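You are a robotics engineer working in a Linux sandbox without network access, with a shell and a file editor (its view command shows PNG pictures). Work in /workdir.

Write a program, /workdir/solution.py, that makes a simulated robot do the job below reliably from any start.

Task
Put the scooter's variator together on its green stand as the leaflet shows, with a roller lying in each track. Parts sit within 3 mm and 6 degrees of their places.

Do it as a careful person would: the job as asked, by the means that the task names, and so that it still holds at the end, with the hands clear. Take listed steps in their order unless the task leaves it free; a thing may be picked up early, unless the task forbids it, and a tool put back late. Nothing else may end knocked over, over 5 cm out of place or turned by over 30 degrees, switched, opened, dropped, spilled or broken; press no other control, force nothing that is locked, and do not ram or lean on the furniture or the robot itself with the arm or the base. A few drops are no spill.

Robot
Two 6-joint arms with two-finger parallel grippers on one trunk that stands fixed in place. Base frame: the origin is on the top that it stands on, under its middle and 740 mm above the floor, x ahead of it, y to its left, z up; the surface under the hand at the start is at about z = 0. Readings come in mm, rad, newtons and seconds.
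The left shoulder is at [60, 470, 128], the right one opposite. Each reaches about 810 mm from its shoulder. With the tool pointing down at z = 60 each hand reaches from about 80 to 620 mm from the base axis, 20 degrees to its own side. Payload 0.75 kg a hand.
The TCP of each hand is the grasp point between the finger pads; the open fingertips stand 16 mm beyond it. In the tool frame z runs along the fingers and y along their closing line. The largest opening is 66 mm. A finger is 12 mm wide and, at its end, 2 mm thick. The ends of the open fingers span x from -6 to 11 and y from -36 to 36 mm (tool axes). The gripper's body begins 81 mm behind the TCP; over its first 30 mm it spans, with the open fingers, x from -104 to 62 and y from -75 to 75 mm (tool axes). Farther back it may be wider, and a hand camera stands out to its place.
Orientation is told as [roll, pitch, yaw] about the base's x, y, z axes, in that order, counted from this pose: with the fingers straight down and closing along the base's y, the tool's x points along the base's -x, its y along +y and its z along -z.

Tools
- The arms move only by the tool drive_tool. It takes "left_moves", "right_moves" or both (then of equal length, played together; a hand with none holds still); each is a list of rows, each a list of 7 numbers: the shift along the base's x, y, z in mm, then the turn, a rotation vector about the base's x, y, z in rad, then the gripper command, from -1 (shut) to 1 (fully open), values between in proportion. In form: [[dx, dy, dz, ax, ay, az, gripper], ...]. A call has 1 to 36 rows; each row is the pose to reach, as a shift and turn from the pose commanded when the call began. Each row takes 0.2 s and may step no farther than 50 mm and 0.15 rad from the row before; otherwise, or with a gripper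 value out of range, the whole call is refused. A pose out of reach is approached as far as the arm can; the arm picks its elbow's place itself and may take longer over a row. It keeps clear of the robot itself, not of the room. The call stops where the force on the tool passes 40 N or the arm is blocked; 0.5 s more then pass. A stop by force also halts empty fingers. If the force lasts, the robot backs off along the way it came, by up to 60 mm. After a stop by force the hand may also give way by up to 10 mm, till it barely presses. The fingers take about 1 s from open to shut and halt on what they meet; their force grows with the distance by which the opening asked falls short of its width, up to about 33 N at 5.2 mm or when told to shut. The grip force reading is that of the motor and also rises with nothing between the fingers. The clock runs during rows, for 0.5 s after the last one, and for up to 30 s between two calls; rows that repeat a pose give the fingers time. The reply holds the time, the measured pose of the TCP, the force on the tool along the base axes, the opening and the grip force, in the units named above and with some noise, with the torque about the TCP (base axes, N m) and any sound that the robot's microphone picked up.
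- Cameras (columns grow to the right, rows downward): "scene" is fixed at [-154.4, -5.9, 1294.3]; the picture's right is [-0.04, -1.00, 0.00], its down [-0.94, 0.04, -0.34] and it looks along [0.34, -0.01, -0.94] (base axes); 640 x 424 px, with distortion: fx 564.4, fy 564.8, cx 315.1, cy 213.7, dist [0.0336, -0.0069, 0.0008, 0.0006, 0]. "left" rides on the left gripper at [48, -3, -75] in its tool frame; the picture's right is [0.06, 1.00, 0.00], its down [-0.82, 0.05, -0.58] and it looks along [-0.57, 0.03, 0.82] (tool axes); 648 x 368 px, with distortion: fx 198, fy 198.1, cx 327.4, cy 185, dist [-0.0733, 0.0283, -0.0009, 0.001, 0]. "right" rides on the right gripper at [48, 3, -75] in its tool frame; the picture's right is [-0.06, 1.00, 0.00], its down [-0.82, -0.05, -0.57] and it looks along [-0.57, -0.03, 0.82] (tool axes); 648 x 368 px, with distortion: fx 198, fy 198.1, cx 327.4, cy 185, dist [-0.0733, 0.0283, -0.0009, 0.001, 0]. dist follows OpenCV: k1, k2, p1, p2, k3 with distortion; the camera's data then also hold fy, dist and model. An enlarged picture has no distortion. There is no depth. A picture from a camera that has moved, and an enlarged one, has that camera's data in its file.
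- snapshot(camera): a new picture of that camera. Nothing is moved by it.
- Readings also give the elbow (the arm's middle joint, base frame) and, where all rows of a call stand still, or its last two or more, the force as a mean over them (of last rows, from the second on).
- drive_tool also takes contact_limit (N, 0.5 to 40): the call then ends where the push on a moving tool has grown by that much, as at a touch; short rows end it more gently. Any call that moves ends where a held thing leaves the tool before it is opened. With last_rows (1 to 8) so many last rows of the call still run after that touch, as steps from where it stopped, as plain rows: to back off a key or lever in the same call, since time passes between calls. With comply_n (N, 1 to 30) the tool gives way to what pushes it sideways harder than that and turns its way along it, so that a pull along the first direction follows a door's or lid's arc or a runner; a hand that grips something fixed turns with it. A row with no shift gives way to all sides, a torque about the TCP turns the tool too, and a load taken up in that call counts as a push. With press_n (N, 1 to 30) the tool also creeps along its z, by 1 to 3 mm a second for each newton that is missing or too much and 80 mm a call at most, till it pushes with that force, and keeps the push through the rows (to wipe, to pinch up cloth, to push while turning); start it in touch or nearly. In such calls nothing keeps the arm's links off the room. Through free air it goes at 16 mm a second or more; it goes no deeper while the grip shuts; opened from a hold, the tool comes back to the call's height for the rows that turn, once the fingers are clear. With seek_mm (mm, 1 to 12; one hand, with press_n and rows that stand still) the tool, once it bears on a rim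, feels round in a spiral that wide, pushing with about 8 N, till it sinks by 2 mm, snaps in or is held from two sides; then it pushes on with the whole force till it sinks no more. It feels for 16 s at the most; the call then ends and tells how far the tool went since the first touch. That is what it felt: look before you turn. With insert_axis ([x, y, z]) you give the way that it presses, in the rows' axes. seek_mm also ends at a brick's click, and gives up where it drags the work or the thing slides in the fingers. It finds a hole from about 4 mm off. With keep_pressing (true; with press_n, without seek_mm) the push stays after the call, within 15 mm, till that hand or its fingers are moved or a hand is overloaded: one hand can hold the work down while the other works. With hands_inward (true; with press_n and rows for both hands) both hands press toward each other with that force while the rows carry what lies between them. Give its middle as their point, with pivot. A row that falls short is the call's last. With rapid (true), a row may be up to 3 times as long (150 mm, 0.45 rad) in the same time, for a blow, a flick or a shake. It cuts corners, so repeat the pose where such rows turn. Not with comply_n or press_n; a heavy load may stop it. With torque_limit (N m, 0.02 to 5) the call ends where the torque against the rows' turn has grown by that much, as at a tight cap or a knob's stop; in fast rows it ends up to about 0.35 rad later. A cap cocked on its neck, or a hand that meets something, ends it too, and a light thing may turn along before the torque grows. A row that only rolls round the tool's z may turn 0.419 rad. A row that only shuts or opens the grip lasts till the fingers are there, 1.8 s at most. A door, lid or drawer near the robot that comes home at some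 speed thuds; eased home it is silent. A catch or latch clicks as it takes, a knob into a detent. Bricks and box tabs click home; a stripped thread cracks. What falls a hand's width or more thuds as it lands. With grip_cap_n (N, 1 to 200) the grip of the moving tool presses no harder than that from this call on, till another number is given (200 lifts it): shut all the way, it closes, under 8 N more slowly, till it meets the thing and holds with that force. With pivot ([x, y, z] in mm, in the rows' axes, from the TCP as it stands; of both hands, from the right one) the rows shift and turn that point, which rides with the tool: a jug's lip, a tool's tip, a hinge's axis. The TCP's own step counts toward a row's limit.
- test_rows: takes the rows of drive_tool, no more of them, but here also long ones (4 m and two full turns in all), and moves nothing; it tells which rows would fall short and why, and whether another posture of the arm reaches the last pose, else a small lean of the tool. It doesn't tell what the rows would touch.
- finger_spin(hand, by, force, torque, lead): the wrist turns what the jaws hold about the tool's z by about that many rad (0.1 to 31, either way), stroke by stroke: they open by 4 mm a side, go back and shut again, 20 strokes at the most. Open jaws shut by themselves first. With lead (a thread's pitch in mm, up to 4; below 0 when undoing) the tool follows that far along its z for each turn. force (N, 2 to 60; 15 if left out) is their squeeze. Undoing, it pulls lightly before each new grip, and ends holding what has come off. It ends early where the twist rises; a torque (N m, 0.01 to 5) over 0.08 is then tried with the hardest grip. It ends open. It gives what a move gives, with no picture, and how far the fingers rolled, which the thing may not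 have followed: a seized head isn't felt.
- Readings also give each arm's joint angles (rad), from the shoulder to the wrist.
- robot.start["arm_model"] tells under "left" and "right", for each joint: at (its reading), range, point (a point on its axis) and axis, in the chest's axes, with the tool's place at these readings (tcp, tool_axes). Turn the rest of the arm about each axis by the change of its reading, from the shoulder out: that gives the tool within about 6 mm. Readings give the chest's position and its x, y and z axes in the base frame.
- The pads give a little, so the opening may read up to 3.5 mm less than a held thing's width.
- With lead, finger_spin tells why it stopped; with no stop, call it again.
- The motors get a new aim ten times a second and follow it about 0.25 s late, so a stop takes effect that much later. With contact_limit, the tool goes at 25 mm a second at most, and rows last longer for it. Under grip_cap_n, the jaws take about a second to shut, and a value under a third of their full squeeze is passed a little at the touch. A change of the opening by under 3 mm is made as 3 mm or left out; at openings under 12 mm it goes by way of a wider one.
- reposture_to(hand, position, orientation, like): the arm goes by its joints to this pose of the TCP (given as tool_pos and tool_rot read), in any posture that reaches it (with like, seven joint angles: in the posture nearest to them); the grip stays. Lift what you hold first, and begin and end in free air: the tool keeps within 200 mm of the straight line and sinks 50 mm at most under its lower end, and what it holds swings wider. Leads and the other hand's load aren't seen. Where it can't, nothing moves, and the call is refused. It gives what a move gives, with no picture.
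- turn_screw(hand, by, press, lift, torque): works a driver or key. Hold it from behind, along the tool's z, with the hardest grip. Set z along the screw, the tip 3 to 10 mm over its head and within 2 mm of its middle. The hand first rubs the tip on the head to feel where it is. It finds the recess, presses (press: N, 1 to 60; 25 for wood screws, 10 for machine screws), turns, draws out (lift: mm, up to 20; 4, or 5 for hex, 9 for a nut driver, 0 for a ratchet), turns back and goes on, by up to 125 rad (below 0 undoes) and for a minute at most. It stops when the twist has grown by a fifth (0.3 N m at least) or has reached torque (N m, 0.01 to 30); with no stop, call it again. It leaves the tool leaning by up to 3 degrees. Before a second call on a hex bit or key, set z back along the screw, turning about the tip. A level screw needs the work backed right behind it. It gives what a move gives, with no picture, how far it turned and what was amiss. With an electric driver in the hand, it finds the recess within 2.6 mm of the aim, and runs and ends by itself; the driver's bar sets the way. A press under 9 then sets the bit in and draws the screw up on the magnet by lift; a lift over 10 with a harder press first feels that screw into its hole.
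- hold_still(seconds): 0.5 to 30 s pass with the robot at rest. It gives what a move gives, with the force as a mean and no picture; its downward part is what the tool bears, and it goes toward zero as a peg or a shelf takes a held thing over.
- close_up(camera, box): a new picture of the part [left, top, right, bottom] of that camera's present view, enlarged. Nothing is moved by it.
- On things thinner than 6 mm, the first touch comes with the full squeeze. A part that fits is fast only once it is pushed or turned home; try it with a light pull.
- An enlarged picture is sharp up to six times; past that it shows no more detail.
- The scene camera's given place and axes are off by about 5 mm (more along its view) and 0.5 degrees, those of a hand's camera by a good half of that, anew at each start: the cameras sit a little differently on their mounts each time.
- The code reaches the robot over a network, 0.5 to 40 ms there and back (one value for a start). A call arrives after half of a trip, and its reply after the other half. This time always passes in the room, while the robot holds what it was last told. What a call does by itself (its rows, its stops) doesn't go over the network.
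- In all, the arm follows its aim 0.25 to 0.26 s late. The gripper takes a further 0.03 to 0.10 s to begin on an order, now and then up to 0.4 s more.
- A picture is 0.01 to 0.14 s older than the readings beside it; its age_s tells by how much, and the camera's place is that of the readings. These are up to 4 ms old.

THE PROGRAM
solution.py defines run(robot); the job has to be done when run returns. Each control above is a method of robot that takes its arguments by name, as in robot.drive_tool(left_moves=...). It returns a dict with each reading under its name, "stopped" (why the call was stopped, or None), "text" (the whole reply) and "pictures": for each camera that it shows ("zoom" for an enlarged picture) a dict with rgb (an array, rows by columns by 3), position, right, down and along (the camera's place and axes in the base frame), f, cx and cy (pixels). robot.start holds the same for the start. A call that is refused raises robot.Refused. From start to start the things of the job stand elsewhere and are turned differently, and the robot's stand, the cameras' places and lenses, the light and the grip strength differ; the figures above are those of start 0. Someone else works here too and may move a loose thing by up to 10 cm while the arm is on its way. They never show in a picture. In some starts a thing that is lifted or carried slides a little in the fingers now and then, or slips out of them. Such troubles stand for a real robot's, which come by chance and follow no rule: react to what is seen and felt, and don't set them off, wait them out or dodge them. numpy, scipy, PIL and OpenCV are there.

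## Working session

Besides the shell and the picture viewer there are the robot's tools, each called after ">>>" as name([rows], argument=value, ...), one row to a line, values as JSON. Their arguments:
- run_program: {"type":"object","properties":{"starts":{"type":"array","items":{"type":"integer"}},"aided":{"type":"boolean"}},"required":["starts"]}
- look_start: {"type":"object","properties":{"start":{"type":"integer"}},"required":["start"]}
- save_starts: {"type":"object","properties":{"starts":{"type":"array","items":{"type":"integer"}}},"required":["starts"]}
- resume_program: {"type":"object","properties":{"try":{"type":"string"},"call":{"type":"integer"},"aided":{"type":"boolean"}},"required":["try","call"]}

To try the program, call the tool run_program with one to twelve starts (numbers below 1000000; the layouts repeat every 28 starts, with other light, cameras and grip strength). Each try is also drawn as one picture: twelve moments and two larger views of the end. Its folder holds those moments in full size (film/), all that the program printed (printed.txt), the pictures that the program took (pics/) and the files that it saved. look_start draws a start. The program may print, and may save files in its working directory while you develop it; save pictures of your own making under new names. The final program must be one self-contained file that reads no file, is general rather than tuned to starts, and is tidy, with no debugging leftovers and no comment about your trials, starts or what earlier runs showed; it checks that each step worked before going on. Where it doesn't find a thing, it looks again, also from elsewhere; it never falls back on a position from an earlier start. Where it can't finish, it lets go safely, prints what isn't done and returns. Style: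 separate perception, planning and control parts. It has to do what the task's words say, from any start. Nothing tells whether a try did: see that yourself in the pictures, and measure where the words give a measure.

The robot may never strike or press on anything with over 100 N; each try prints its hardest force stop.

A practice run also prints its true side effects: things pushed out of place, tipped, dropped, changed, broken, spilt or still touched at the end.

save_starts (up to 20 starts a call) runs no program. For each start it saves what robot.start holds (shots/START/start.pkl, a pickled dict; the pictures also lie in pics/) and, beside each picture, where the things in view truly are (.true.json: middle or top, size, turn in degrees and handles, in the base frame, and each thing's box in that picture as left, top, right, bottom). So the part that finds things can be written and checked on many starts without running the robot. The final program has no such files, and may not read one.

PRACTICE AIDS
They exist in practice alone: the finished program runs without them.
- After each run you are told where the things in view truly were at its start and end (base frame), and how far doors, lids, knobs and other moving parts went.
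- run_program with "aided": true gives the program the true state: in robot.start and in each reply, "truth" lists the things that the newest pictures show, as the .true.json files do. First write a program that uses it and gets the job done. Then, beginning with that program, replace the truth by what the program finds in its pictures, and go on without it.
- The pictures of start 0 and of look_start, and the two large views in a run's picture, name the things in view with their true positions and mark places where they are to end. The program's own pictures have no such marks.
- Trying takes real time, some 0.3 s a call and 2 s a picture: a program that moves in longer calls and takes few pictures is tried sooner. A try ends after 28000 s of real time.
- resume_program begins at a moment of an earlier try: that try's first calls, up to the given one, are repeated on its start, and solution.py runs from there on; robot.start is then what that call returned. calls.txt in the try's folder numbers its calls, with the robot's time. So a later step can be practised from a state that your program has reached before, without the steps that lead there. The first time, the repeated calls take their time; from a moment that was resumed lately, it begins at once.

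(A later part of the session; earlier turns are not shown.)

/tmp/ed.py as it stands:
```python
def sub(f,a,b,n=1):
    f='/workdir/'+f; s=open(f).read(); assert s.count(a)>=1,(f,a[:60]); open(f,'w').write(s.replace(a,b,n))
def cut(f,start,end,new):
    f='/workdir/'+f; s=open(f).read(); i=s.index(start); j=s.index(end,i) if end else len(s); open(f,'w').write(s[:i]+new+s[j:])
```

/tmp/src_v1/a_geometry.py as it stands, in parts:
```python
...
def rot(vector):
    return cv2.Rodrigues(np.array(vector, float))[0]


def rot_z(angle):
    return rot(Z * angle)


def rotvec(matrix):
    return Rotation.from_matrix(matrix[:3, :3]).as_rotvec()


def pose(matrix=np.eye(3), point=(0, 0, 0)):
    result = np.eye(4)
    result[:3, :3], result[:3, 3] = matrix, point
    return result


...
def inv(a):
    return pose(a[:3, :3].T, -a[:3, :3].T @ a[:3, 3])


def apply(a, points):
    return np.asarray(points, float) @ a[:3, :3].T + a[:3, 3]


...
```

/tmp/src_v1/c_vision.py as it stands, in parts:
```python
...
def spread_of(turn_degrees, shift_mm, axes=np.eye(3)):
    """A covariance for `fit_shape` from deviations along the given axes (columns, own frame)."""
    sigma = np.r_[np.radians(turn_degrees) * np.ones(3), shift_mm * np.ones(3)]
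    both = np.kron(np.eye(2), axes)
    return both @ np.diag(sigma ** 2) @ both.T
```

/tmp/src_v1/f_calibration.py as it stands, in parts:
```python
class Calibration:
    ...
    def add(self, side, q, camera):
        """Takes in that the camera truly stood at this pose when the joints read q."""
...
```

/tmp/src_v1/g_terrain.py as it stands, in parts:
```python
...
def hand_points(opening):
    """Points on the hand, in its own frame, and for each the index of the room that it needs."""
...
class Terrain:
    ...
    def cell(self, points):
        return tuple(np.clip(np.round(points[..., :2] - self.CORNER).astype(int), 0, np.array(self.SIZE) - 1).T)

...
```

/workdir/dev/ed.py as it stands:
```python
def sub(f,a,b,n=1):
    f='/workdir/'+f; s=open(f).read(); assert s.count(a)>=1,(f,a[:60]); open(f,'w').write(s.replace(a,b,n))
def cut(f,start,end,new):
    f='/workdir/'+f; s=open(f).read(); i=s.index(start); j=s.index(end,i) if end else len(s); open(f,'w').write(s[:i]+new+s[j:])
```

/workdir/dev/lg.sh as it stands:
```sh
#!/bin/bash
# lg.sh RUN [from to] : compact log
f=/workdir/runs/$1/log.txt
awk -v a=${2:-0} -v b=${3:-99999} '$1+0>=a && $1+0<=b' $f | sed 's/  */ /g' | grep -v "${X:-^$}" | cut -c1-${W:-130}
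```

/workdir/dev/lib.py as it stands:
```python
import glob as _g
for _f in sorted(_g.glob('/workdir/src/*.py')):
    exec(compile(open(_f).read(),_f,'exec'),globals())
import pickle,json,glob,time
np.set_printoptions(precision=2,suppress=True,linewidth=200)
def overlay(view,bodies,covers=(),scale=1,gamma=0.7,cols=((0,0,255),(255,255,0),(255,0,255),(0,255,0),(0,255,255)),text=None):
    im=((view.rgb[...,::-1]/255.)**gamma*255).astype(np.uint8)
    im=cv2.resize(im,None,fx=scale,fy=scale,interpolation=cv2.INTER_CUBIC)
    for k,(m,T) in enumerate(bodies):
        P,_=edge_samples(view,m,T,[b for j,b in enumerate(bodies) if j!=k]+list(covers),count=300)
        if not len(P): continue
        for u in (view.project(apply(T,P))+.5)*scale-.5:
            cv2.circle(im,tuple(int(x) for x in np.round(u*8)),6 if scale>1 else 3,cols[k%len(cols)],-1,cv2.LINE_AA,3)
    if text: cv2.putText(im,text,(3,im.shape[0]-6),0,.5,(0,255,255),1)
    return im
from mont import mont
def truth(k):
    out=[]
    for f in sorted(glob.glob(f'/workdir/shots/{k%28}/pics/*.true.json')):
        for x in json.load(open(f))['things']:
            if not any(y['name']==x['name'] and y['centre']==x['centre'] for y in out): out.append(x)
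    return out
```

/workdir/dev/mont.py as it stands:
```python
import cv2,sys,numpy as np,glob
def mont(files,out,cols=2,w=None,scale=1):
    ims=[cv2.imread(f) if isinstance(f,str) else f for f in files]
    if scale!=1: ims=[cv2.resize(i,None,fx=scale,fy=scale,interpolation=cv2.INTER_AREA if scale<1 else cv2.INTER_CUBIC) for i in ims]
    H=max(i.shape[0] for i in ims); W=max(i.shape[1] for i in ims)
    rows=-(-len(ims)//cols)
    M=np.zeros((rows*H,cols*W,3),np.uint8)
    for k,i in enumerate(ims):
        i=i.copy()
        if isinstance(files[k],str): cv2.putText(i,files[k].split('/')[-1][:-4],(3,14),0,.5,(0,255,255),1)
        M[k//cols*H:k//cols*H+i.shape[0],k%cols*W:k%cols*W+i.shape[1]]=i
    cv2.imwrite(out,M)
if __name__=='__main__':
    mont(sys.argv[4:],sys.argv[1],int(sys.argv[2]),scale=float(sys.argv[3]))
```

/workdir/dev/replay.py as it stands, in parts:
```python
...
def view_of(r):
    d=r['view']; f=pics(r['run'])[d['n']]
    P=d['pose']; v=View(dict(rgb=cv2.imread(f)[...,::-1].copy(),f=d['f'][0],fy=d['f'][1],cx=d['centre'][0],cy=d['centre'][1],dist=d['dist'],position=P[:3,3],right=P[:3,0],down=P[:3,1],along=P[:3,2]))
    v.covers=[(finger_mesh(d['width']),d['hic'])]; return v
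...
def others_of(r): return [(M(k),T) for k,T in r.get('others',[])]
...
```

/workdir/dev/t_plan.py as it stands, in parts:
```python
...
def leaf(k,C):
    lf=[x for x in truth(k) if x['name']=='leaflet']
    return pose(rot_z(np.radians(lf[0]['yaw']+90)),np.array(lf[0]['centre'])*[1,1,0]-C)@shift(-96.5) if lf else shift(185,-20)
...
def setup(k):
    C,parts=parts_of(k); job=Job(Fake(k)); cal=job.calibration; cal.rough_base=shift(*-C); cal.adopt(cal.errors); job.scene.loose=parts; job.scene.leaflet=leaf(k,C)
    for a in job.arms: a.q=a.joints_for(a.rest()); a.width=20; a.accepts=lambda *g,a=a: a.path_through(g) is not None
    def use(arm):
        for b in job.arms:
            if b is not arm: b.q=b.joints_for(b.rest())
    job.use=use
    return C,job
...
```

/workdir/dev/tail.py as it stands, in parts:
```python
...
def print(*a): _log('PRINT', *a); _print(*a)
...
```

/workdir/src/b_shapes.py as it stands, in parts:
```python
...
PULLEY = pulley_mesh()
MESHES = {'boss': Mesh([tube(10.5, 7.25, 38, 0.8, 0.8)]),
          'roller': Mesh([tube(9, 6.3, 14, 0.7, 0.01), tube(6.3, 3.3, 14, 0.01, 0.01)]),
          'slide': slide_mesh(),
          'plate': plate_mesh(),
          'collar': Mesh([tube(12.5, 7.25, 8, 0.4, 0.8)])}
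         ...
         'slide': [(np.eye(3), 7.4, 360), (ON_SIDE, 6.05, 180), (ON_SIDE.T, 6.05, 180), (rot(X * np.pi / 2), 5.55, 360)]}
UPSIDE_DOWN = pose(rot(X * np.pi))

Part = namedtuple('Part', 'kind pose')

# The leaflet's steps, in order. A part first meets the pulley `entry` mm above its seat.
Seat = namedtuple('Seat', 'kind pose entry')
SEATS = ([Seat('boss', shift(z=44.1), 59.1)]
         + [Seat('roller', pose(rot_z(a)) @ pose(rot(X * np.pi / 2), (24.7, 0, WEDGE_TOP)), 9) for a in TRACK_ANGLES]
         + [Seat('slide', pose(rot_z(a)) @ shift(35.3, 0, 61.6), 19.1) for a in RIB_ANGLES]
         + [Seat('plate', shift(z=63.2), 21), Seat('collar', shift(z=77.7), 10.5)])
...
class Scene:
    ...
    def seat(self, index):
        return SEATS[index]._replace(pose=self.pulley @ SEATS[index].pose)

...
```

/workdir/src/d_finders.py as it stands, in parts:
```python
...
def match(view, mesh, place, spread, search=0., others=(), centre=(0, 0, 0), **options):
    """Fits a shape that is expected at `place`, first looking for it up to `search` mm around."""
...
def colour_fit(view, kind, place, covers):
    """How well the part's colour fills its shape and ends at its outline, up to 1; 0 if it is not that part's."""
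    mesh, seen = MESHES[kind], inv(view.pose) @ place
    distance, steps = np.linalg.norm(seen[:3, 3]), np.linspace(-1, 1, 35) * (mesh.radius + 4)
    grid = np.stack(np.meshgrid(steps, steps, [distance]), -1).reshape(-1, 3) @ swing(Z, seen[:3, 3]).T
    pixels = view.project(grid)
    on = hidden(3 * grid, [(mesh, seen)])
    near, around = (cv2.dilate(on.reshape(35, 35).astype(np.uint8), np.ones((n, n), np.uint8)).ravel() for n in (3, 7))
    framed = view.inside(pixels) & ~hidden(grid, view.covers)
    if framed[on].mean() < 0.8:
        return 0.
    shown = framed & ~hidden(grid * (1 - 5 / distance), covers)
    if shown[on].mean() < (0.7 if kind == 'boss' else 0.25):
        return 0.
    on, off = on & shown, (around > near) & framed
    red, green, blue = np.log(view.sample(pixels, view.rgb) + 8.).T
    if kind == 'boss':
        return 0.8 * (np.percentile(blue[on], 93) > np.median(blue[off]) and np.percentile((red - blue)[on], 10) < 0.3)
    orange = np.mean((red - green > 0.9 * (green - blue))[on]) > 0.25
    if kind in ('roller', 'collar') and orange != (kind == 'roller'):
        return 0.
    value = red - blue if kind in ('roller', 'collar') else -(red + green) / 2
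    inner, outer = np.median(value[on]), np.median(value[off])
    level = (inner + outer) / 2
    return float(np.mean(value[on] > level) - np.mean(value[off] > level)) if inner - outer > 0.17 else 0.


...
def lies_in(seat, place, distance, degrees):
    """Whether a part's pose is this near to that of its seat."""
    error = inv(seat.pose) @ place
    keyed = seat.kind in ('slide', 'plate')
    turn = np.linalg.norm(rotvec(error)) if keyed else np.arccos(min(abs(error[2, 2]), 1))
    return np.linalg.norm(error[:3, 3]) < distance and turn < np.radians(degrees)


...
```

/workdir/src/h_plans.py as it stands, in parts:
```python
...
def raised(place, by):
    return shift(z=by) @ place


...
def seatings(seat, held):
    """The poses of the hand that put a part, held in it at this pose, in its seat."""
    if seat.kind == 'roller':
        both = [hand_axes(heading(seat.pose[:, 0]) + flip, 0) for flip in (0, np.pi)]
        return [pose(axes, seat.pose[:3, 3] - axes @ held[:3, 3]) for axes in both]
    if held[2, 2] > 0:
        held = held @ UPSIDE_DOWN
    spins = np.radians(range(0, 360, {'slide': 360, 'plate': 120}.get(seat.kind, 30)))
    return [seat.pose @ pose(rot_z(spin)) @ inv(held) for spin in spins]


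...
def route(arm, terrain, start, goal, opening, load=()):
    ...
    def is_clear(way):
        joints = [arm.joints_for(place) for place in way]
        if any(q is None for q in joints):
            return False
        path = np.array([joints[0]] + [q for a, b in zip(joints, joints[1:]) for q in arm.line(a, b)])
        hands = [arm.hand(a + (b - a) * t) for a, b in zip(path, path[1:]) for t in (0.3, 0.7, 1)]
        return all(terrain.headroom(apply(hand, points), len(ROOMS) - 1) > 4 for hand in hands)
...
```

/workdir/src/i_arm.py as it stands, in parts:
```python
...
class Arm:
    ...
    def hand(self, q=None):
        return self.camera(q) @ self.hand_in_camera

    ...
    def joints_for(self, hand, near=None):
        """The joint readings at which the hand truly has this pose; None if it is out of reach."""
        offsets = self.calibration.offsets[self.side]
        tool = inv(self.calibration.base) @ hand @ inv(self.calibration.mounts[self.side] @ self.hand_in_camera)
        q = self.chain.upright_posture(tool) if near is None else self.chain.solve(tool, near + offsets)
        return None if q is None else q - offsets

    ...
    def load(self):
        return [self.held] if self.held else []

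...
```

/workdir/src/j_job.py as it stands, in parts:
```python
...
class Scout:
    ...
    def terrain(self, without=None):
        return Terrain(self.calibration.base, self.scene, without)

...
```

```bash
cd /workdir/dev; OMP_NUM_THREADS=1 python - <<'E'
from t_plan import *
C,job=setup(18); job.scene.leaflet=pose(rot_z(np.radians(-3.2)),(189,-7,0)); print(leaf(18,C))
S=pickle.load(open('/workdir/runs/021_start102/sends.pkl','rb'))
a=job.arms[0]; T=job.terrain()
for s in S[-2:]:
    a.q=s[3]; h=a.hand(); print(s[0],h, a.q)
    for op in (30,66):
      pts=hand_points(op)[0]
      for dz in (0,20,40,80,120):
        P=apply(raised(h,dz),pts); hr=P[:,2]-T.widened[(2,*T.cell(P))]-7
        print(op,dz,hr.min().round(1),pts[hr.argmin()], a.joints_for(raised(h,dz)))
E
```

```text
[[  1.     0.03   0.   189.56]
 [ -0.03   1.     0.    -9.63]
 [  0.     0.     1.     0.  ]
 [  0.     0.     0.     1.  ]]
219 [[  1.    -0.07   0.03 169.36]
 [ -0.07  -1.     0.01  95.63]
 [  0.03  -0.01  -1.    28.96]
 [  0.     0.     0.     1.  ]] [ 0.74  0.91  0.75 -0.02  1.46 -2.33]
30 0 9.6 [-5.  16.5  0. ] [ 0.74  0.91  0.75 -0.02  1.46 -2.33]
30 20 29.6 [-5.  16.5  0. ] [ 0.74  0.9   0.69 -0.02  1.52 -2.34]
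30 40 49.6 [-5.  16.5  0. ] None
30 80 89.6 [-5.  16.5  0. ] None
30 120 129.6 [-5.  16.5  0. ] None
66 0 21.5 [-5.  34.5  0. ] [ 0.74  0.91  0.75 -0.02  1.46 -2.33]
66 20 41.5 [-5.  34.5  0. ] [ 0.74  0.9   0.69 -0.02  1.52 -2.34]
66 40 61.5 [-5.  34.5  0. ] None
66 80 101.5 [-5.  34.5  0. ] None
66 120 141.5 [-5.  34.5  0. ] None
221 [[  1.    -0.07   0.03 169.02]
 [ -0.07  -1.     0.01  95.78]
 [  0.03  -0.01  -1.    65.47]
 [  0.     0.     0.     1.  ]] [ 0.74  0.9   0.63 -0.01  1.58 -2.34]
30 0 46.1 [-5.  16.5  0. ] None
30 20 66.1 [-5.  16.5  0. ] None
30 40 86.1 [-5.  16.5  0. ] None
30 80 126.1 [-5.  16.5  0. ] None
30 120 166.1 [-5.  16.5  0. ] None
66 0 54.8 [-7.2 36.7 -6. ] None
66 20 74.8 [-7.2 36.7 -6. ] None
66 40 94.8 [-7.2 36.7 -6. ] None
66 80 134.8 [-7.2 36.7 -6. ] None
66 120 174.8 [-7.2 36.7 -6. ] None
```

```bash
cd /workdir; X='trim\| down' dev/lg.sh 021_start109 236 250;  X='trim\| down' dev/lg.sh 021_start109 310 321; X='trim\| down' dev/lg.sh 021_start109 575 675
```

```text
236 233 test_rows row 5: the arm would meet the robot's body; short by 8.0 mm and 0.0 rad; another posture o
237 233 test_rows row 5: the arm would meet the robot's body; short by 5.0 mm and 0.0 rad; another posture o
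238 233 test_rows row 5: the arm would meet the robot's body; short by 5.0 mm and 0.0 rad; another posture o
239 233 test_rows row 5: the arm would meet the robot's body; short by 5.0 mm and 0.0 rad; another posture o
241 244 test_rows 1 is at the shoulder); short by 4.0 mm and 1.326 rad; another posture of the arm reaches t
242 244 test_rows row 29: the arm would meet the robot's body; short by 8.0 mm and 0.0 rad; another posture 
243 244 test_rows 1 is at the shoulder); short by 4.0 mm and 1.309 rad; another posture of the arm reaches t
244 244 test_rows row 29: the arm would meet the robot's body; short by 7.0 mm and 0.0 rad; another posture 
245 244 test_rows 1 is at the shoulder); short by 4.0 mm and 1.309 rad; another posture of the arm reaches t
246 244 PLAN roller right lean 40 open 25 cost 1.78 tips (-211,105,9) spot (73,-201,9) way 2
249 255 hov roller (-217,105,10) -> (-216.7,105.1,9.8) z(0.1,1.0,-0.0) yaw -98 fit 0.89 598 col 0.96
249 255 PRINT Setback: a roller looks different each time
310 312 test_rows row 29: the arm would meet the robot's body; short by 8.0 mm and 0.0 rad; another posture 
311 312 test_rows 1 is at the shoulder); short by 4.0 mm and 1.292 rad; another posture of the arm reaches t
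312 312 test_rows 1 is at the shoulder); short by 5.0 mm and 1.292 rad; another posture of the arm reaches t
313 312 test_rows row 29: the arm would meet the robot's body; short by 5.0 mm and 0.0 rad; another posture 
314 312 test_rows 1 is at the shoulder); short by 4.0 mm and 1.309 rad; another posture of the arm reaches t
315 312 test_rows row 29: the arm would meet the robot's body; short by 5.0 mm and 0.0 rad; another posture 
316 312 test_rows 1 is at the shoulder); short by 4.0 mm and 1.292 rad; another posture of the arm reaches t
317 312 test_rows row 29: the arm would meet the robot's body; short by 5.0 mm and 0.0 rad; another posture 
318 312 test_rows 1 is at the shoulder); short by 4.0 mm and 1.309 rad; another posture of the arm reaches t
319 312 test_rows row 31: the arm would meet the robot's body; short by 27.0 mm and 0.0 rad; another posture
320 312 test_rows row 31: the arm would meet the robot's body; short by 29.0 mm and 0.0 rad; another posture
320 312 PRINT Setback: there is no way to take a roller
575 751 pulley (-0.0,-0.3,0.6) -0.1 0.77 617
576 751 seat boss True (-0.3,0.3,0.7) (0.4,1.7,-0.1) best 0.92 n 413
577 751 seat roller True (-1.0,0.5,0.2) (0.1,-0.2,2.7) best 0.93 n 358
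578 751 seat roller True (0.5,0.8,-0.4) (0.0,-0.0,-0.7) best 0.92 n 382
579 751 seat roller True (-0.7,0.5,0.3) (-0.0,0.2,2.3) best 0.94 n 379
580 751 seat roller True (-0.4,0.3,-0.3) (-0.2,-0.3,2.4) best 0.92 n 340
581 751 seat roller True (-0.9,0.5,0.4) (0.0,0.5,1.5) best 0.89 n 335
582 751 seat roller True (-1.1,0.3,-0.4) (0.2,0.0,1.6) best 0.92 n 334
583 751 seat slide True (0.5,0.2,-0.2) (-0.7,-0.3,-0.6) best 0.81 n 688
584 751 seat slide True (0.5,-0.3,-0.3) (-0.0,-0.4,0.1) best 0.77 n 626
585 751 seat slide True (0.1,-0.2,-0.8) (0.0,0.1,0.1) best 0.76 n 546
586 751 PLAN plate right lean 0 open 34 cost 0.15 tips (-19,-215,22) spot False way 1
588 757 hov plate (-19,-215,18) -> (-16.5,-215.4,17.7) z(-0.0,0.0,1.0) yaw 0 fit 0.77 918 col 0.94
589 757 PLAN plate right lean 0 open 34 cost 0.01 tips (-16,-215,22) spot False way 1
590 761 align (0.3,-0.3,-0.1) 0.4 (-0.1,-0.3,0.1)
591 764 lower (-0.1,0.3,-0.2) z 21.7 F (3,1,-0)
592 765 grip 0.0 -> 22.1
595 770 held plate d(0.3,0.0,-0.3) turn(-0.5,0.1,0.1) w 22.1 best 0.76
596 770 PRINT Setback: the pulley is not where it was
600 778 lower (0.4,0.1,1.0) z 13.7 F (-1,-1,-2)
601 779 grip 29.9 -> 30.4
605 784 grip 66.0 -> 66.0
608 784 PLAN plate right lean 0 open 34 cost 0.15 tips (2,-129,14) spot False way 1
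610 789 hov plate (2,-129,10) -> (2.0,-129.1,9.9) z(0.0,-0.0,1.0) yaw -10 fit 0.80 937 col 0.97
611 789 PLAN plate right lean 0 open 34 cost 0.02 tips (2,-129,14) spot False way 1
612 793 align (0.3,0.0,0.1) 0.7 (-0.0,-0.0,-0.1)
613 796 lower (0.3,0.3,1.0) z 15.0 F (2,1,-0)
614 797 grip 0.0 -> 22.1
617 802 held plate d(0.8,-0.0,0.9) turn(-0.0,0.3,0.1) w 22.1 best 0.74
618 802 PRINT Setback: the pulley is not where it was
622 810 lower (0.5,0.2,1.0) z 14.8 F (-2,-1,-0)
623 811 grip 29.9 -> 30.4
627 816 grip 66.0 -> 66.0
630 816 PLAN plate right lean 0 open 34 cost 0.15 tips (2,-129,14) spot False way 1
632 820 hov plate (2,-129,10) -> (1.7,-129.0,9.7) z(0.0,-0.0,1.0) yaw 111 fit 0.80 938 col 0.98
633 820 PLAN plate right lean 0 open 34 cost 0.02 tips (2,-129,14) spot False way 1
634 825 align (-0.2,-1.0,-0.0) 0.6 (0.5,-0.2,0.0)
635 827 lower (-0.3,0.6,-1.0) z 12.9 F (-2,-0,-2)
636 828 grip 0.0 -> 22.1
639 833 held plate d(0.6,-0.0,-1.2) turn(0.2,-0.2,-0.1) w 22.1 best 0.74
640 833 pulley (-0.5,-0.6,0.5) -0.1 0.78 163
642 836 held plate d(-0.0,-0.0,-0.0) turn(-0.1,0.1,0.0) w 22.1 best 0.75
643 836 pulley (-1.0,-1.3,0.3) -0.3 0.65 124
644 839 align (-0.2,-0.2,0.0) 5.8 (-0.1,-0.1,-0.1)
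645 841 dip (0.4,0.7,2.8) z 84.2 F (1,0,0)
646 845 SWAY 0.018 z 79.9 (0.7,0.6,-1.6)
647 847 lower (0.8,0.7,0.7) z 66.7 F (3,4,-0)
648 847 held@ plate d(0.0,-0.0,-0.2) turn(0.1,0.0,0.1) w 22.1 best 0.72
648 847 HOME plate False
651 853 held plate d(-0.0,0.0,0.2) turn(-0.1,-0.1,-0.2) w 22.1 best 0.72
652 853 pulley (-0.3,-0.5,0.5) -0.1 0.76 161
654 859 align (-0.2,0.4,-0.0) 5.6 (0.1,-0.4,0.1)
655 861 dip (-0.1,-0.5,1.5) z 83.1 F (0,0,-2)
656 864 lower (0.1,-0.1,0.6) z 66.7 F (1,2,2)
657 864 held@ plate d(0.0,-0.0,-0.1) turn(0.1,0.1,0.1) w 22.1 best 0.77
657 864 HOME plate False
660 869 held plate d(-0.0,0.0,0.1) turn(-0.1,-0.1,-0.1) w 22.1 best 0.72
661 869 pulley (-0.1,-0.6,0.4) -0.2 0.78 159
661 869 align (-0.3,-0.2,-0.1) 6.3 (0.0,-0.1,0.3)
662 872 dip (-0.2,-0.4,1.6) z 83.1 F (0,2,-2)
663 874 lower (-0.3,0.3,0.6) z 66.7 F (3,5,2)
664 874 held@ plate d(0.0,-0.0,-0.1) turn(-0.1,0.1,0.0) w 22.1 best 0.75
664 874 HOME plate False
667 880 held plate d(-0.0,0.0,0.1) turn(0.2,-0.1,-0.0) w 22.1 best 0.73
668 880 pulley (-0.6,-0.9,0.5) -0.1 0.77 134
669 883 align (0.1,0.2,-0.1) 5.9 (0.1,-0.2,0.1)
670 885 dip (-0.1,-0.1,1.1) z 82.8 F (1,0,-3)
671 887 lower (0.4,0.7,0.3) z 66.5 F (3,5,2)
672 887 held@ plate d(0.0,-0.0,-0.1) turn(0.1,-0.1,-0.0) w 22.1 best 0.75
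672 887 HOME plate False
673 890 PRINT Setback: the plate does not go in
```

```bash
cd /workdir; X='trim\| down\|test_rows\|align\|lower\|pulley\|dip' dev/lg.sh 021_start109 170 420 | head -70; grep test_rows runs/021_start109/log.txt | cut -c20-75 | sed 's/[0-9.]\+/N/g' | sort | uniq -c
```

```text
175 180 PLAN roller right lean 40 open 25 cost 1.77 tips (-211,105,9) spot (73,-201,9) way 2
178 189 hov roller (-217,105,10) -> (-216.7,105.3,9.7) z(0.1,1.0,-0.0) yaw -36 fit 0.93 364 col 0.96
199 200 PLAN roller right lean 40 open 25 cost 1.78 tips (-211,105,9) spot (73,-201,9) way 2
202 211 hov roller (-217,105,10) -> (-216.6,105.2,9.8) z(0.1,1.0,-0.0) yaw -82 fit 0.90 598 col 0.96
222 222 PLAN roller right lean 40 open 25 cost 1.77 tips (-211,105,9) spot (73,-201,9) way 2
225 233 hov roller (-217,105,10) -> (-216.8,105.4,9.8) z(0.1,1.0,-0.0) yaw -21 fit 0.93 359 col 0.96
246 244 PLAN roller right lean 40 open 25 cost 1.78 tips (-211,105,9) spot (73,-201,9) way 2
249 255 hov roller (-217,105,10) -> (-216.7,105.1,9.8) z(0.1,1.0,-0.0) yaw -98 fit 0.89 598 col 0.96
249 255 PRINT Setback: a roller looks different each time
252 258 PLAN roller right lean -10 open 25 cost 0.38 tips (-171,128,11) spot False way 1
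254 264 hov roller (-172,128,8) -> (-169.2,126.8,10.2) z(-0.7,0.7,0.0) yaw 106 fit 0.87 382 col 1.00
255 264 PLAN roller right lean -10 open 25 cost 0.19 tips (-169,127,13) spot False way 1
258 272 grip 0.0 -> 12.9
261 277 held roller d(0.3,0.0,-3.4) turn(-0.2,5.4,0.4) w 12.9 best 0.91
264 280 held roller d(-0.0,0.0,-0.0) turn(-0.1,-1.9,-0.1) w 12.9 best 0.92
270 291 held@ roller d(0.1,-0.0,-0.1) turn(0.1,1.5,-0.3) w 12.9 best 0.92
270 291 HOME roller True
271 292 grip 16.4 -> 16.8
274 294 seat roller True (-0.2,0.4,-0.1) (0.1,-0.1,1.1) best 0.91 n 381
277 294 PLAN roller right lean 50 open 25 cost 1.41 tips (-214,105,12) spot False way 2
279 300 hov roller (-217,105,10) -> (-216.8,105.3,9.2) z(0.1,1.0,-0.0) yaw -177 fit 0.92 348 col 0.93
320 312 PRINT Setback: there is no way to take a roller
325 329 grip 66.0 -> 65.7
327 329 rec roller (-210,101,14) -> (-218.4,103.3,9.7) z(0.1,1.0,-0.1) yaw -91 fit 0.62 314 col 0.90
328 329 PLAN roller right lean 40 open 25 cost 0.95 tips (-147,287,10) spot False way 1
330 335 hov roller (-147,289,8) -> (-146.7,289.0,9.2) z(1.0,0.2,0.0) yaw 99 fit 0.85 356 col 0.85
331 335 PLAN roller right lean 40 open 25 cost 0.85 tips (-146,287,11) spot False way 1
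334 342 grip 0.0 -> 12.9
337 349 held roller d(1.4,-0.0,-0.1) turn(0.4,12.2,-0.1) w 12.9 best 0.85
340 352 held roller d(0.0,-0.0,-0.0) turn(0.1,-1.2,0.1) w 12.9 best 0.86
346 363 held@ roller d(0.0,0.0,-0.1) turn(-0.0,-0.6,-0.0) w 12.9 best 0.89
346 363 HOME roller True
347 364 grip 16.4 -> 16.8
350 366 seat roller True (-0.6,0.4,0.5) (-0.3,0.0,-4.0) best 0.89 n 381
364 371 PLAN roller right lean 45 open 25 cost 2.53 tips (-213,103,9) spot (73,-201,9) way 2
367 387 hov roller (-218,103,10) -> (-216.7,105.6,9.5) z(0.1,1.0,-0.0) yaw -158 fit 0.92 362 col 0.94
378 397 PLAN roller right lean 40 open 25 cost 2.06 tips (-211,105,9) spot (73,-201,9) way 2
381 407 hov roller (-217,106,10) -> (-216.5,105.2,9.8) z(0.1,1.0,-0.0) yaw -82 fit 0.92 599 col 0.97
392 418 PLAN roller right lean 40 open 25 cost 2.05 tips (-211,105,9) spot (73,-201,9) way 2
395 428 hov roller (-217,105,10) -> (-217.0,105.4,9.6) z(0.1,1.0,-0.0) yaw -24 fit 0.92 357 col 0.96
398 428 PLAN roller right lean 40 open 25 cost 1.83 tips (-211,105,9) spot (73,-201,9) way 3
401 437 grip 0.0 -> 12.9
404 444 held roller d(0.2,0.0,0.1) turn(-0.0,1.3,-0.1) w 12.9 best 0.94
406 447 grip 21.0 -> 20.8
408 448 PLAN roller right lean 0 open 25 cost 0.22 tips (74,-201,21) spot False way 1
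410 452 hov roller (74,-201,18) -> (72.8,-200.3,18.3) z(0.8,0.5,-0.0) yaw 137 fit 0.86 369 col 0.99
411 452 PLAN roller right lean 0 open 25 cost 0.11 tips (73,-200,21) spot False way 1
414 460 grip 0.0 -> 12.9
417 466 held roller d(0.0,-0.0,-0.7) turn(0.2,-0.2,-0.2) w 12.9 best 0.85
420 468 held roller d(-0.1,0.0,-0.1) turn(-0.0,1.6,-0.3) w 12.9 best 0.87
     31  N is at the shoulder); short by N mm and N rad; a
    136  row N: the arm would meet the robot's body; short by N
```

```bash
cd /workdir; X='trim\|test_rows' dev/lg.sh 021_start105 240 256; echo; X='test_rows\|trim' dev/lg.sh 021_start105 292 364 | head -75
```

```text
240 342 PLAN roller right lean 30 open 29 cost 1.19 tips (-32,284,18) spot (-71,-128,9) way 1
241 347 down (1.5,1.1,1.2) bias (0,-4,6,-2,4,1)
242 350 align (-0.7,0.6,-0.0) 0.8 (-0.0,-0.1,0.1)
243 352 lower (1.5,-1.7,3.3) z 21.0 F (-3,-10,-2)
244 354 dip (0.7,-3.0,2.6) z 18.3 F (-2,-10,-2)
246 358 grip 0.0 -> 16.5
248 365 down (0.2,-0.8,0.3) bias (0,-4,7,-1,-0,3)
249 365 held roller None w 16.7 best 0.20
249 365 PRINT Setback: a roller is not in the hand as it should be
252 369 down (-0.8,1.1,-0.2) bias (0,-2,2,-1,-2,-1)
253 371 lower (1.1,2.2,4.6) z 19.3 F (-4,-4,12)
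254 373 dip (1.7,2.4,6.4) z 18.3 F (-2,-4,10)
255 374 grip 25.0 -> 24.6

292 426 pulley (0.9,0.3,1.0) -0.0 0.81 441
293 429 align (0.4,0.0,0.0) 6.2 (0.2,-0.2,-0.1)
294 431 dip (-1.2,-0.7,0.3) z 77.4 F (-3,-3,-2)
295 433 lower (-0.5,0.2,2.9) z 66.4 F (0,0,4)
296 437 SWAY 0.018 z 66.4 (-0.2,0.6,2.9)
297 441 SWAY 0.027 z 66.4 (-0.3,0.6,2.9)
297 441 HOME slide False
299 446 down (-1.7,-0.1,-0.8) bias (0,-0,-2,0,0,-0)
300 446 held slide d(-0.0,-0.0,0.1) turn(0.1,0.0,0.1) w 10.3 best 0.75
301 446 pulley (1.4,0.6,1.0) -0.0 0.78 437
302 449 align (-0.2,-0.5,-0.0) 5.4 (0.0,-0.6,0.0)
303 451 dip (-1.1,-0.4,-0.5) z 76.6 F (-3,-4,-4)
304 453 lower (0.0,0.8,3.6) z 67.1 F (2,3,3)
305 457 SWAY 0.018 z 67.2 (0.3,1.2,3.7)
306 461 SWAY 0.027 z 66.5 (-0.5,0.5,3.0)
306 461 HOME slide False
308 466 down (-0.4,1.1,0.8) bias (0,-1,0,-0,-1,0)
309 466 held slide d(0.0,0.0,-0.1) turn(0.0,-0.0,0.0) w 10.3 best 0.76
310 466 pulley (1.2,0.7,1.2) 0.0 0.79 442
313 475 align (0.4,0.2,-0.1) 7.8 (-0.3,-0.0,0.1)
314 477 dip (-0.1,-0.1,-0.6) z 76.6 F (3,4,-0)
315 479 lower (0.5,0.9,3.3) z 67.0 F (4,5,5)
316 483 SWAY 0.018 z 66.4 (-0.3,0.4,2.7)
317 487 SWAY 0.027 z 66.3 (-0.2,0.4,2.7)
317 487 HOME slide False
319 492 down (0.0,1.8,-0.4) bias (0,-3,2,-1,-1,1)
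320 492 held slide d(0.0,-0.0,0.0) turn(0.3,-0.0,0.0) w 10.3 best 0.75
321 492 pulley (1.2,1.1,1.1) -0.0 0.78 434
323 499 align (-0.2,0.4,0.0) 5.8 (-0.6,-0.3,-0.1)
324 500 dip (-0.4,-0.2,-0.7) z 76.5 F (4,5,-1)
325 502 lower (-0.1,0.1,3.2) z 66.8 F (0,-0,1)
326 507 SWAY 0.018 z 66.4 (-0.1,0.4,2.8)
327 511 SWAY 0.027 z 66.4 (-0.2,0.4,2.8)
327 511 HOME slide False
328 513 PRINT Setback: the slide does not go in
331 519 down (0.2,-1.6,-1.3) bias (0,-1,-1,0,1,0)
332 521 lower (1.2,0.3,0.5) z 18.1 F (1,0,2)
333 522 grip 18.1 -> 18.4
335 523 PLAN slide right lean 0 open 22 cost 0.01 tips (38,-128,18) spot False way 1
336 526 down (1.9,0.7,0.5) bias (0,-2,2,0,1,0)
337 526 hov slide (38,-128,17) -> (38.2,-127.8,16.6) z(-0.0,-0.0,1.0) yaw 35 fit 0.68 676 col 0.87
338 526 PLAN slide right lean 0 open 22 cost 0.01 tips (38,-128,18) spot False way 1
339 530 align (-0.4,0.1,-0.1) 0.5 (-0.5,0.6,0.1)
340 532 lower (1.9,1.3,1.2) z 18.8 F (3,3,0)
342 536 grip 0.0 -> 10.3
344 541 down (-1.4,0.2,-0.1) bias (0,-2,1,0,1,-0)
345 541 held slide d(-0.4,0.1,0.8) turn(-0.0,0.8,0.2) w 10.3 best 0.74
346 541 pulley (1.4,0.9,1.3) 0.0 0.80 493
347 544 down (-0.8,-0.7,0.0) bias (0,-1,0,0,-1,-0)
348 544 held slide d(-0.3,-0.1,0.3) turn(0.2,-1.2,-0.0) w 10.3 best 0.74
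349 544 pulley (0.9,0.5,1.2) -0.0 0.80 430
349 544 align (-0.3,0.2,-0.1) 5.8 (0.3,-1.1,0.1)
350 546 dip (0.4,0.1,0.7) z 78.7 F (1,1,-1)
351 548 lower (0.5,0.5,0.2) z 64.6 F (-1,-2,-1)
352 548 held@ slide d(0.1,-0.0,-0.1) turn(-0.1,0.7,-0.1) w 10.3 best 0.73
352 548 HOME slide True
353 549 grip 14.6 -> 14.3
355 550 pulley (1.4,0.9,1.1) -0.1 0.78 514
356 550 seat slide True (-0.2,0.2,-0.1) (-0.3,-0.1,-0.1) best 0.74 n 669
358 557 PLAN slide left lean 0 open 22 cost 0.10 tips (59,349,6) spot (-168,111,0) way 1
359 560 down (-2.0,-2.0,-0.4) bias (0,-0,-0,0,-0,0)
360 560 hov slide (59,349,7) -> None fit 0.11 447 col 0.00
360 560 PRINT Setback: a slide is not where it was
```

```bash
cd /workdir; X='test_rows' dev/lg.sh 021_start86 190 216
```

```text
191 248 pulley (-0.5,-0.2,0.6) 0.2 0.74 429
192 248 seat roller True (0.4,0.7,0.2) (0.4,-0.0,-0.3) best 0.92 n 381
193 248 PLAN roller right lean 40 open 25 cost 0.98 tips (-86,283,21) spot False way 2
194 253 down (-1.7,1.1,2.0) bias (0,-3,3,-2,-2,2)
195 253 hov roller (-86,285,19) -> (-91.1,282.9,19.2) z(1.0,0.1,-0.0) yaw 112 fit 0.82 361 col 0.98
196 253 PLAN roller right lean 40 open 25 cost 0.84 tips (-91,281,22) spot False way 1
197 256 down (-1.6,0.8,2.6) bias (0,-1,5,-2,-3,1)
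198 259 trim (-0.06,-0.20,-0.02)
198 259 align (0.1,-0.3,-0.0) 2.6 (0.0,-0.5,0.1)
199 262 lower (0.5,1.6,6.6) z 28.2 F (-2,-11,-1)
199 262 PRINT Setback: the fingers do not get round a roller
202 264 PLAN roller right lean 40 open 25 cost 1.21 tips (-91,281,22) spot False way 1
203 267 down (0.9,-0.2,1.4) bias (0,3,-4,-1,4,2)
204 267 hov roller (-91,283,19) -> (-91.5,282.6,19.1) z(1.0,0.1,-0.0) yaw 109 fit 0.81 355 col 0.95
205 267 PLAN roller right lean 40 open 25 cost 1.21 tips (-91,281,21) spot False way 1
206 271 trim (0.25,0.58,0.02)
206 271 align (0.2,-0.3,0.0) 2.9 (0.3,0.0,-0.0)
207 274 lower (-0.5,0.8,0.2) z 21.6 F (0,-1,-2)
208 274 grip 0.0 -> 12.9
210 280 down (0.7,-0.7,-0.4) bias (0,2,-3,-0,2,1)
211 280 held roller d(1.9,-0.0,-0.0) turn(0.3,3.5,0.0) w 12.9 best 0.83
212 280 pulley (-0.0,-0.0,0.4) 0.1 0.75 375
213 283 down (0.3,-0.1,-0.3) bias (0,1,-3,-0,2,1)
214 283 held roller d(-0.0,0.1,-0.1) turn(-0.3,1.8,-0.2) w 12.9 best 0.89
215 283 pulley (-0.2,0.2,0.5) 0.1 0.75 332
216 286 trim (0.39,0.97,0.06)
```

```bash
cd /workdir; X='test_rows\|trim\|down' dev/lg.sh 021_start105 232 239;X='test_rows\|trim\|down' dev/lg.sh 021_start105 256 264;  X='test_rows\|down' dev/lg.sh 021_start105 280 291; cd dev;  OMP_NUM_THREADS=1 python replay.py 021_start105:239,249,300,360
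```

```text
232 334 held@ roller d(0.1,0.0,-0.1) turn(0.0,0.3,-0.0) w 13.0 best 0.98
232 334 HOME roller True
233 335 grip 16.4 -> 15.9
235 337 pulley (0.7,0.2,0.6) -0.0 0.78 460
236 337 seat roller True (-0.7,0.8,0.3) (-0.1,-0.4,-1.8) best 0.92 n 381
237 337 PLAN roller right lean 30 open 29 cost 1.33 tips (-35,284,14) spot (-71,-128,9) way 2
239 342 hov roller (-32,288,17) -> (-29.9,287.8,20.8) z(0.5,0.9,0.0) yaw 19 fit 0.63 919 col 1.00
257 375 PLAN roller right lean 0 open 25 cost 0.20 tips (-69,-126,24) spot False way 1
259 381 hov roller (-69,-126,21) -> (-74.2,-125.0,18.0) z(-1.0,0.2,0.0) yaw -107 fit 0.91 361 col 0.98
260 381 PLAN roller right lean 0 open 25 cost 0.02 tips (-74,-125,21) spot False way 1
262 387 align (-0.2,0.7,-0.1) 0.1 (-0.4,0.1,0.2)
263 390 lower (0.0,-0.1,-0.5) z 20.6 F (1,3,0)
264 391 grip 0.0 -> 13.0
281 410 hov slide (24,-125,16) -> (24.5,-124.1,16.5) z(-0.0,-0.0,1.0) yaw 69 fit 0.83 682 col 0.98
282 410 PLAN slide right lean 0 open 22 cost 0.02 tips (25,-124,17) spot False way 1
283 414 trim (-0.19,0.18,-0.03)
283 414 align (-0.1,-0.1,-0.1) -0.1 (-0.2,-0.1,0.1)
284 417 lower (1.1,0.9,0.7) z 18.2 F (2,2,-1)
285 418 grip 0.0 -> 10.3
288 423 held slide d(1.9,0.0,0.3) turn(-0.1,0.2,0.1) w 10.3 best 0.75
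289 423 pulley (0.9,0.5,1.1) 0.0 0.79 479
291 426 held slide d(-0.0,-0.0,0.0) turn(-0.0,-0.1,0.0) w 10.3 best 0.75
```

View /tmp/a.png

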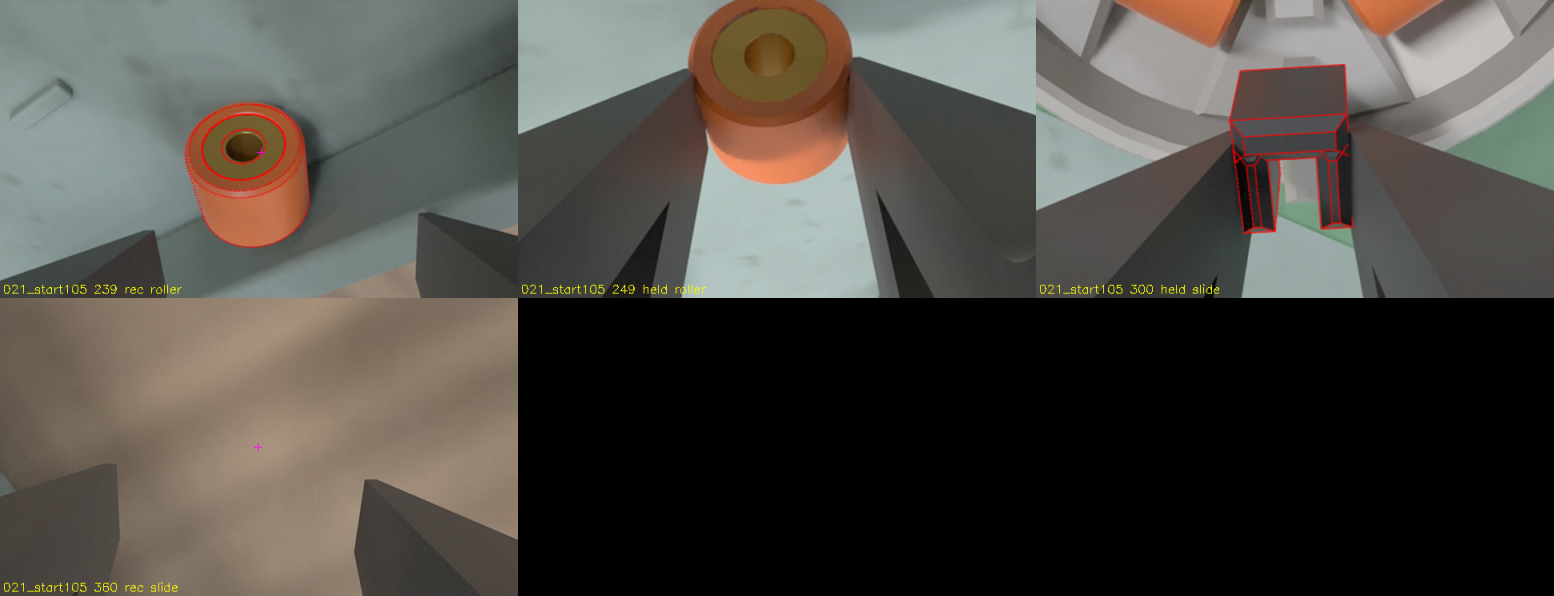

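```bash
cd /workdir/dev; python - <<'E'
from ed import *
f='src/d_finders.py'
sub(f,'''    orange = np.mean((red - green''','''    if kind == 'plate':
        return 0.8 * (np.mean((np.abs(red - blue) > 0.7)[on]) < 0.03)
    orange = np.mean((red - green''')
sub(f,"value = red - blue if kind in ('roller', 'collar') else -(red + green) / 2","value = blue - red - green if kind == 'slide' else red - blue")
sub(f,"if inner - outer > 0.17 else 0.","if inner - outer > 0.2 else 0.")
sub(f,'''    keyed = seat.kind in ('slide', 'plate')
    turn = np.linalg.norm(rotvec(error)) if keyed else np.arccos(min(abs(error[2, 2]), 1))
''','''    turn = np.arccos(min(abs(error[2, 2]), 1))
    if seat.kind in SPINS:
        turn = min(np.linalg.norm(rotvec(rot_z(spin) @ error[:3, :3])) for spin in SPINS[seat.kind])
''')
sub('src/b_shapes.py',"UPSIDE_DOWN = pose(rot(X * np.pi))\n","UPSIDE_DOWN = pose(rot(X * np.pi))\n# The turns about their own z in which the parts fit that are not round.\nSPINS = {'slide': [0], 'plate': np.radians([0, 120, 240])}\n")
sub('src/h_plans.py',"    spins = np.radians(range(0, 360, {'slide': 360, 'plate': 120}.get(seat.kind, 30)))\n","    spins = SPINS.get(seat.kind, np.radians(range(0, 360, 30)))\n")
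sub('src/h_plans.py',"        joints = [arm.joints_for(place) for place in way]\n","        joints = [arm.q if np.allclose(place, arm.hand()) else arm.joints_for(place) for place in way]\n")
E
cat > t_seat.py <<'E'
from replay import *
import lib
# positives: recorded seat checks; negatives: the same kind of check in views of the pulley before that seat was filled
out={}
for run in sys.argv[1:]:
    R=load(run); seen=[]
    for i,r in enumerate(R):
        if r['op']=='seat':
            v=view_of(r); o=others_of(r); cov=v.covers+[(m,inv(v.pose)@T) for m,T in o]
            c=colour_fit(v,r['kind'],r['out'],cov); out.setdefault((r['kind'],r['ok']),[]).append(c)
            if r['ok'] and c<0.5 or not r['ok']: print(run,r['view']['n'],r['kind'],r['ok'],'%.2f'%c)
for k,v in out.items(): print(k,len(v),np.percentile(v,[0,5,50,100]))
E
OMP_NUM_THREADS=1 python t_seat.py 020_start32 020_start48 020_start83 021_start98 021_start105 021_start109 021_start86 021_start90
```

```text
020_start32 77 boss True 0.00
020_start32 351 boss True 0.00
020_start48 137 boss True 0.00
020_start48 448 boss True 0.00
020_start83 103 boss True 0.00
020_start83 444 boss True 0.00
021_start98 195 boss True 0.00
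021_start98 1404 boss True 0.00
021_start98 1487 plate True 0.00
021_start98 1509 collar False 0.00
021_start98 1514 collar False 0.00
021_start98 1518 collar False 0.00
021_start98 1522 collar False 0.00
021_start98 1596 collar False 0.00
021_start98 1600 collar False 0.00
021_start98 1604 collar False 0.00
021_start98 1679 collar True 0.00
021_start105 107 boss True 0.00
021_start105 451 boss True 0.00
021_start109 84 boss True 0.00
021_start109 576 boss True 0.00
021_start86 75 boss True 0.00
021_start86 335 boss True 0.00
021_start90 91 boss True 0.00
021_start90 376 boss True 0.00
('boss', np.True_) 16 [0. 0. 0. 0.]
('roller', np.True_) 96 [0.68 0.74 0.8  0.94]
('slide', np.True_) 48 [0.59 0.62 0.79 0.91]
('plate', np.True_) 7 [0.   0.24 0.8  0.8 ]
('collar', np.True_) 7 [0.   0.26 0.89 0.9 ]
('collar', np.False_) 7 [0. 0. 0. 0.]
```

```bash
cd /workdir/dev; cat > t_seat.py <<'E'
from replay import *
import lib
def rate(v,seat,o):
    spread = spread_of(2, [2, 2, 1.5], seat.pose[:3, :3].T)
    fit = max((match(v, MESHES[seat.kind], seat.pose, spread, search, o) for search in (0, 3)),key=lambda fit: fit.score)
    cov=v.covers+[(m,inv(v.pose)@T) for m,T in o]
    return fit.score,colour_fit(v,seat.kind,fit.pose,cov),lies_in(seat,fit.pose,2.5,5.5)
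out={}
for run in sys.argv[1:]:
    R=load(run); done=set(); 
    for i,r in enumerate(R):
        if r['op']=='seat' and r['ok'] and not (run.endswith('98') and r['kind'] in('plate','collar')):
            v=view_of(r); o=others_of(r); P=o[0][1]
            k=min(range(12),key=lambda k: np.linalg.norm((P@SEATS[k].pose-r['seat'])[:3,3])+99*(SEATS[k].kind!=r['kind']))
            out.setdefault((r['kind'],1),[]).append(rate(v,Seat(r['kind'],r['seat'],0),o))
            if k in done: continue
            done.add(k)
            s=R[i-1]
            if s['op']=='sight' and k<11:
                v=view_of(s); o=o+[(MESHES[r['kind']],r['seat'])]
                for j in {k+1,min(k+2,11)}-({11} if k<10 else set()):
                    out.setdefault((SEATS[j].kind,0),[]).append(rate(v,Seat(SEATS[j].kind,P@SEATS[j].pose,0),o))
    for s in [s for s in R if s['op']=='sight'][1:3]:
        out.setdefault(('boss',0),[]).append(rate(view_of(s),Seat('boss',s['out']@SEATS[0].pose,0),[(PULLEY,s['out'])]))
for k,v in sorted(out.items()):
    v=np.array(v,float); print(k,len(v),'score',np.percentile(v[:,0],[0,50,100]),'col',np.percentile(v[:,1],[0,50,100]),'sum',np.percentile(v[:,0]+.5*v[:,1],[0,50,100]),'lies',v[:,2].mean().round(2))
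E
OMP_NUM_THREADS=1 python t_seat.py 020_start32 020_start48 020_start83 020_start70 020_start62 021_start98 021_start105 021_start109 021_start86 021_start90 021_start102
```

```text
('boss', 0) 22 score [0.31 0.36 0.42] col [0. 0. 0.] sum [0.31 0.36 0.42] lies 0.41
('boss', 1) 19 score [0.86 0.92 0.99] col [0. 0. 0.] sum [0.86 0.92 0.99] lies 1.0
('collar', 0) 6 score [0.29 0.39 0.58] col [0. 0. 0.] sum [0.29 0.39 0.58] lies 0.0
('collar', 1) 6 score [0.74 0.75 0.78] col [0.88 0.89 0.9 ] sum [1.18 1.2  1.22] lies 1.0
('plate', 0) 16 score [0.48 0.54 0.63] col [0. 0. 0.] sum [0.48 0.54 0.63] lies 0.62
('plate', 1) 6 score [0.67 0.7  0.73] col [0.8 0.8 0.8] sum [1.07 1.1  1.13] lies 1.0
('roller', 0) 116 score [0.36 0.52 0.78] col [0. 0. 0.] sum [0.36 0.52 0.78] lies 0.19
('roller', 1) 110 score [0.8  0.91 0.97] col [0.68 0.8  0.94] sum [1.2  1.32 1.4 ] lies 1.0
('slide', 0) 56 score [0.   0.31 0.79] col [0. 0. 0.] sum [0.   0.31 0.79] lies 0.59
('slide', 1) 49 score [0.66 0.78 0.86] col [0.59 0.8  0.91] sum [0.99 1.17 1.29] lies 1.0
```

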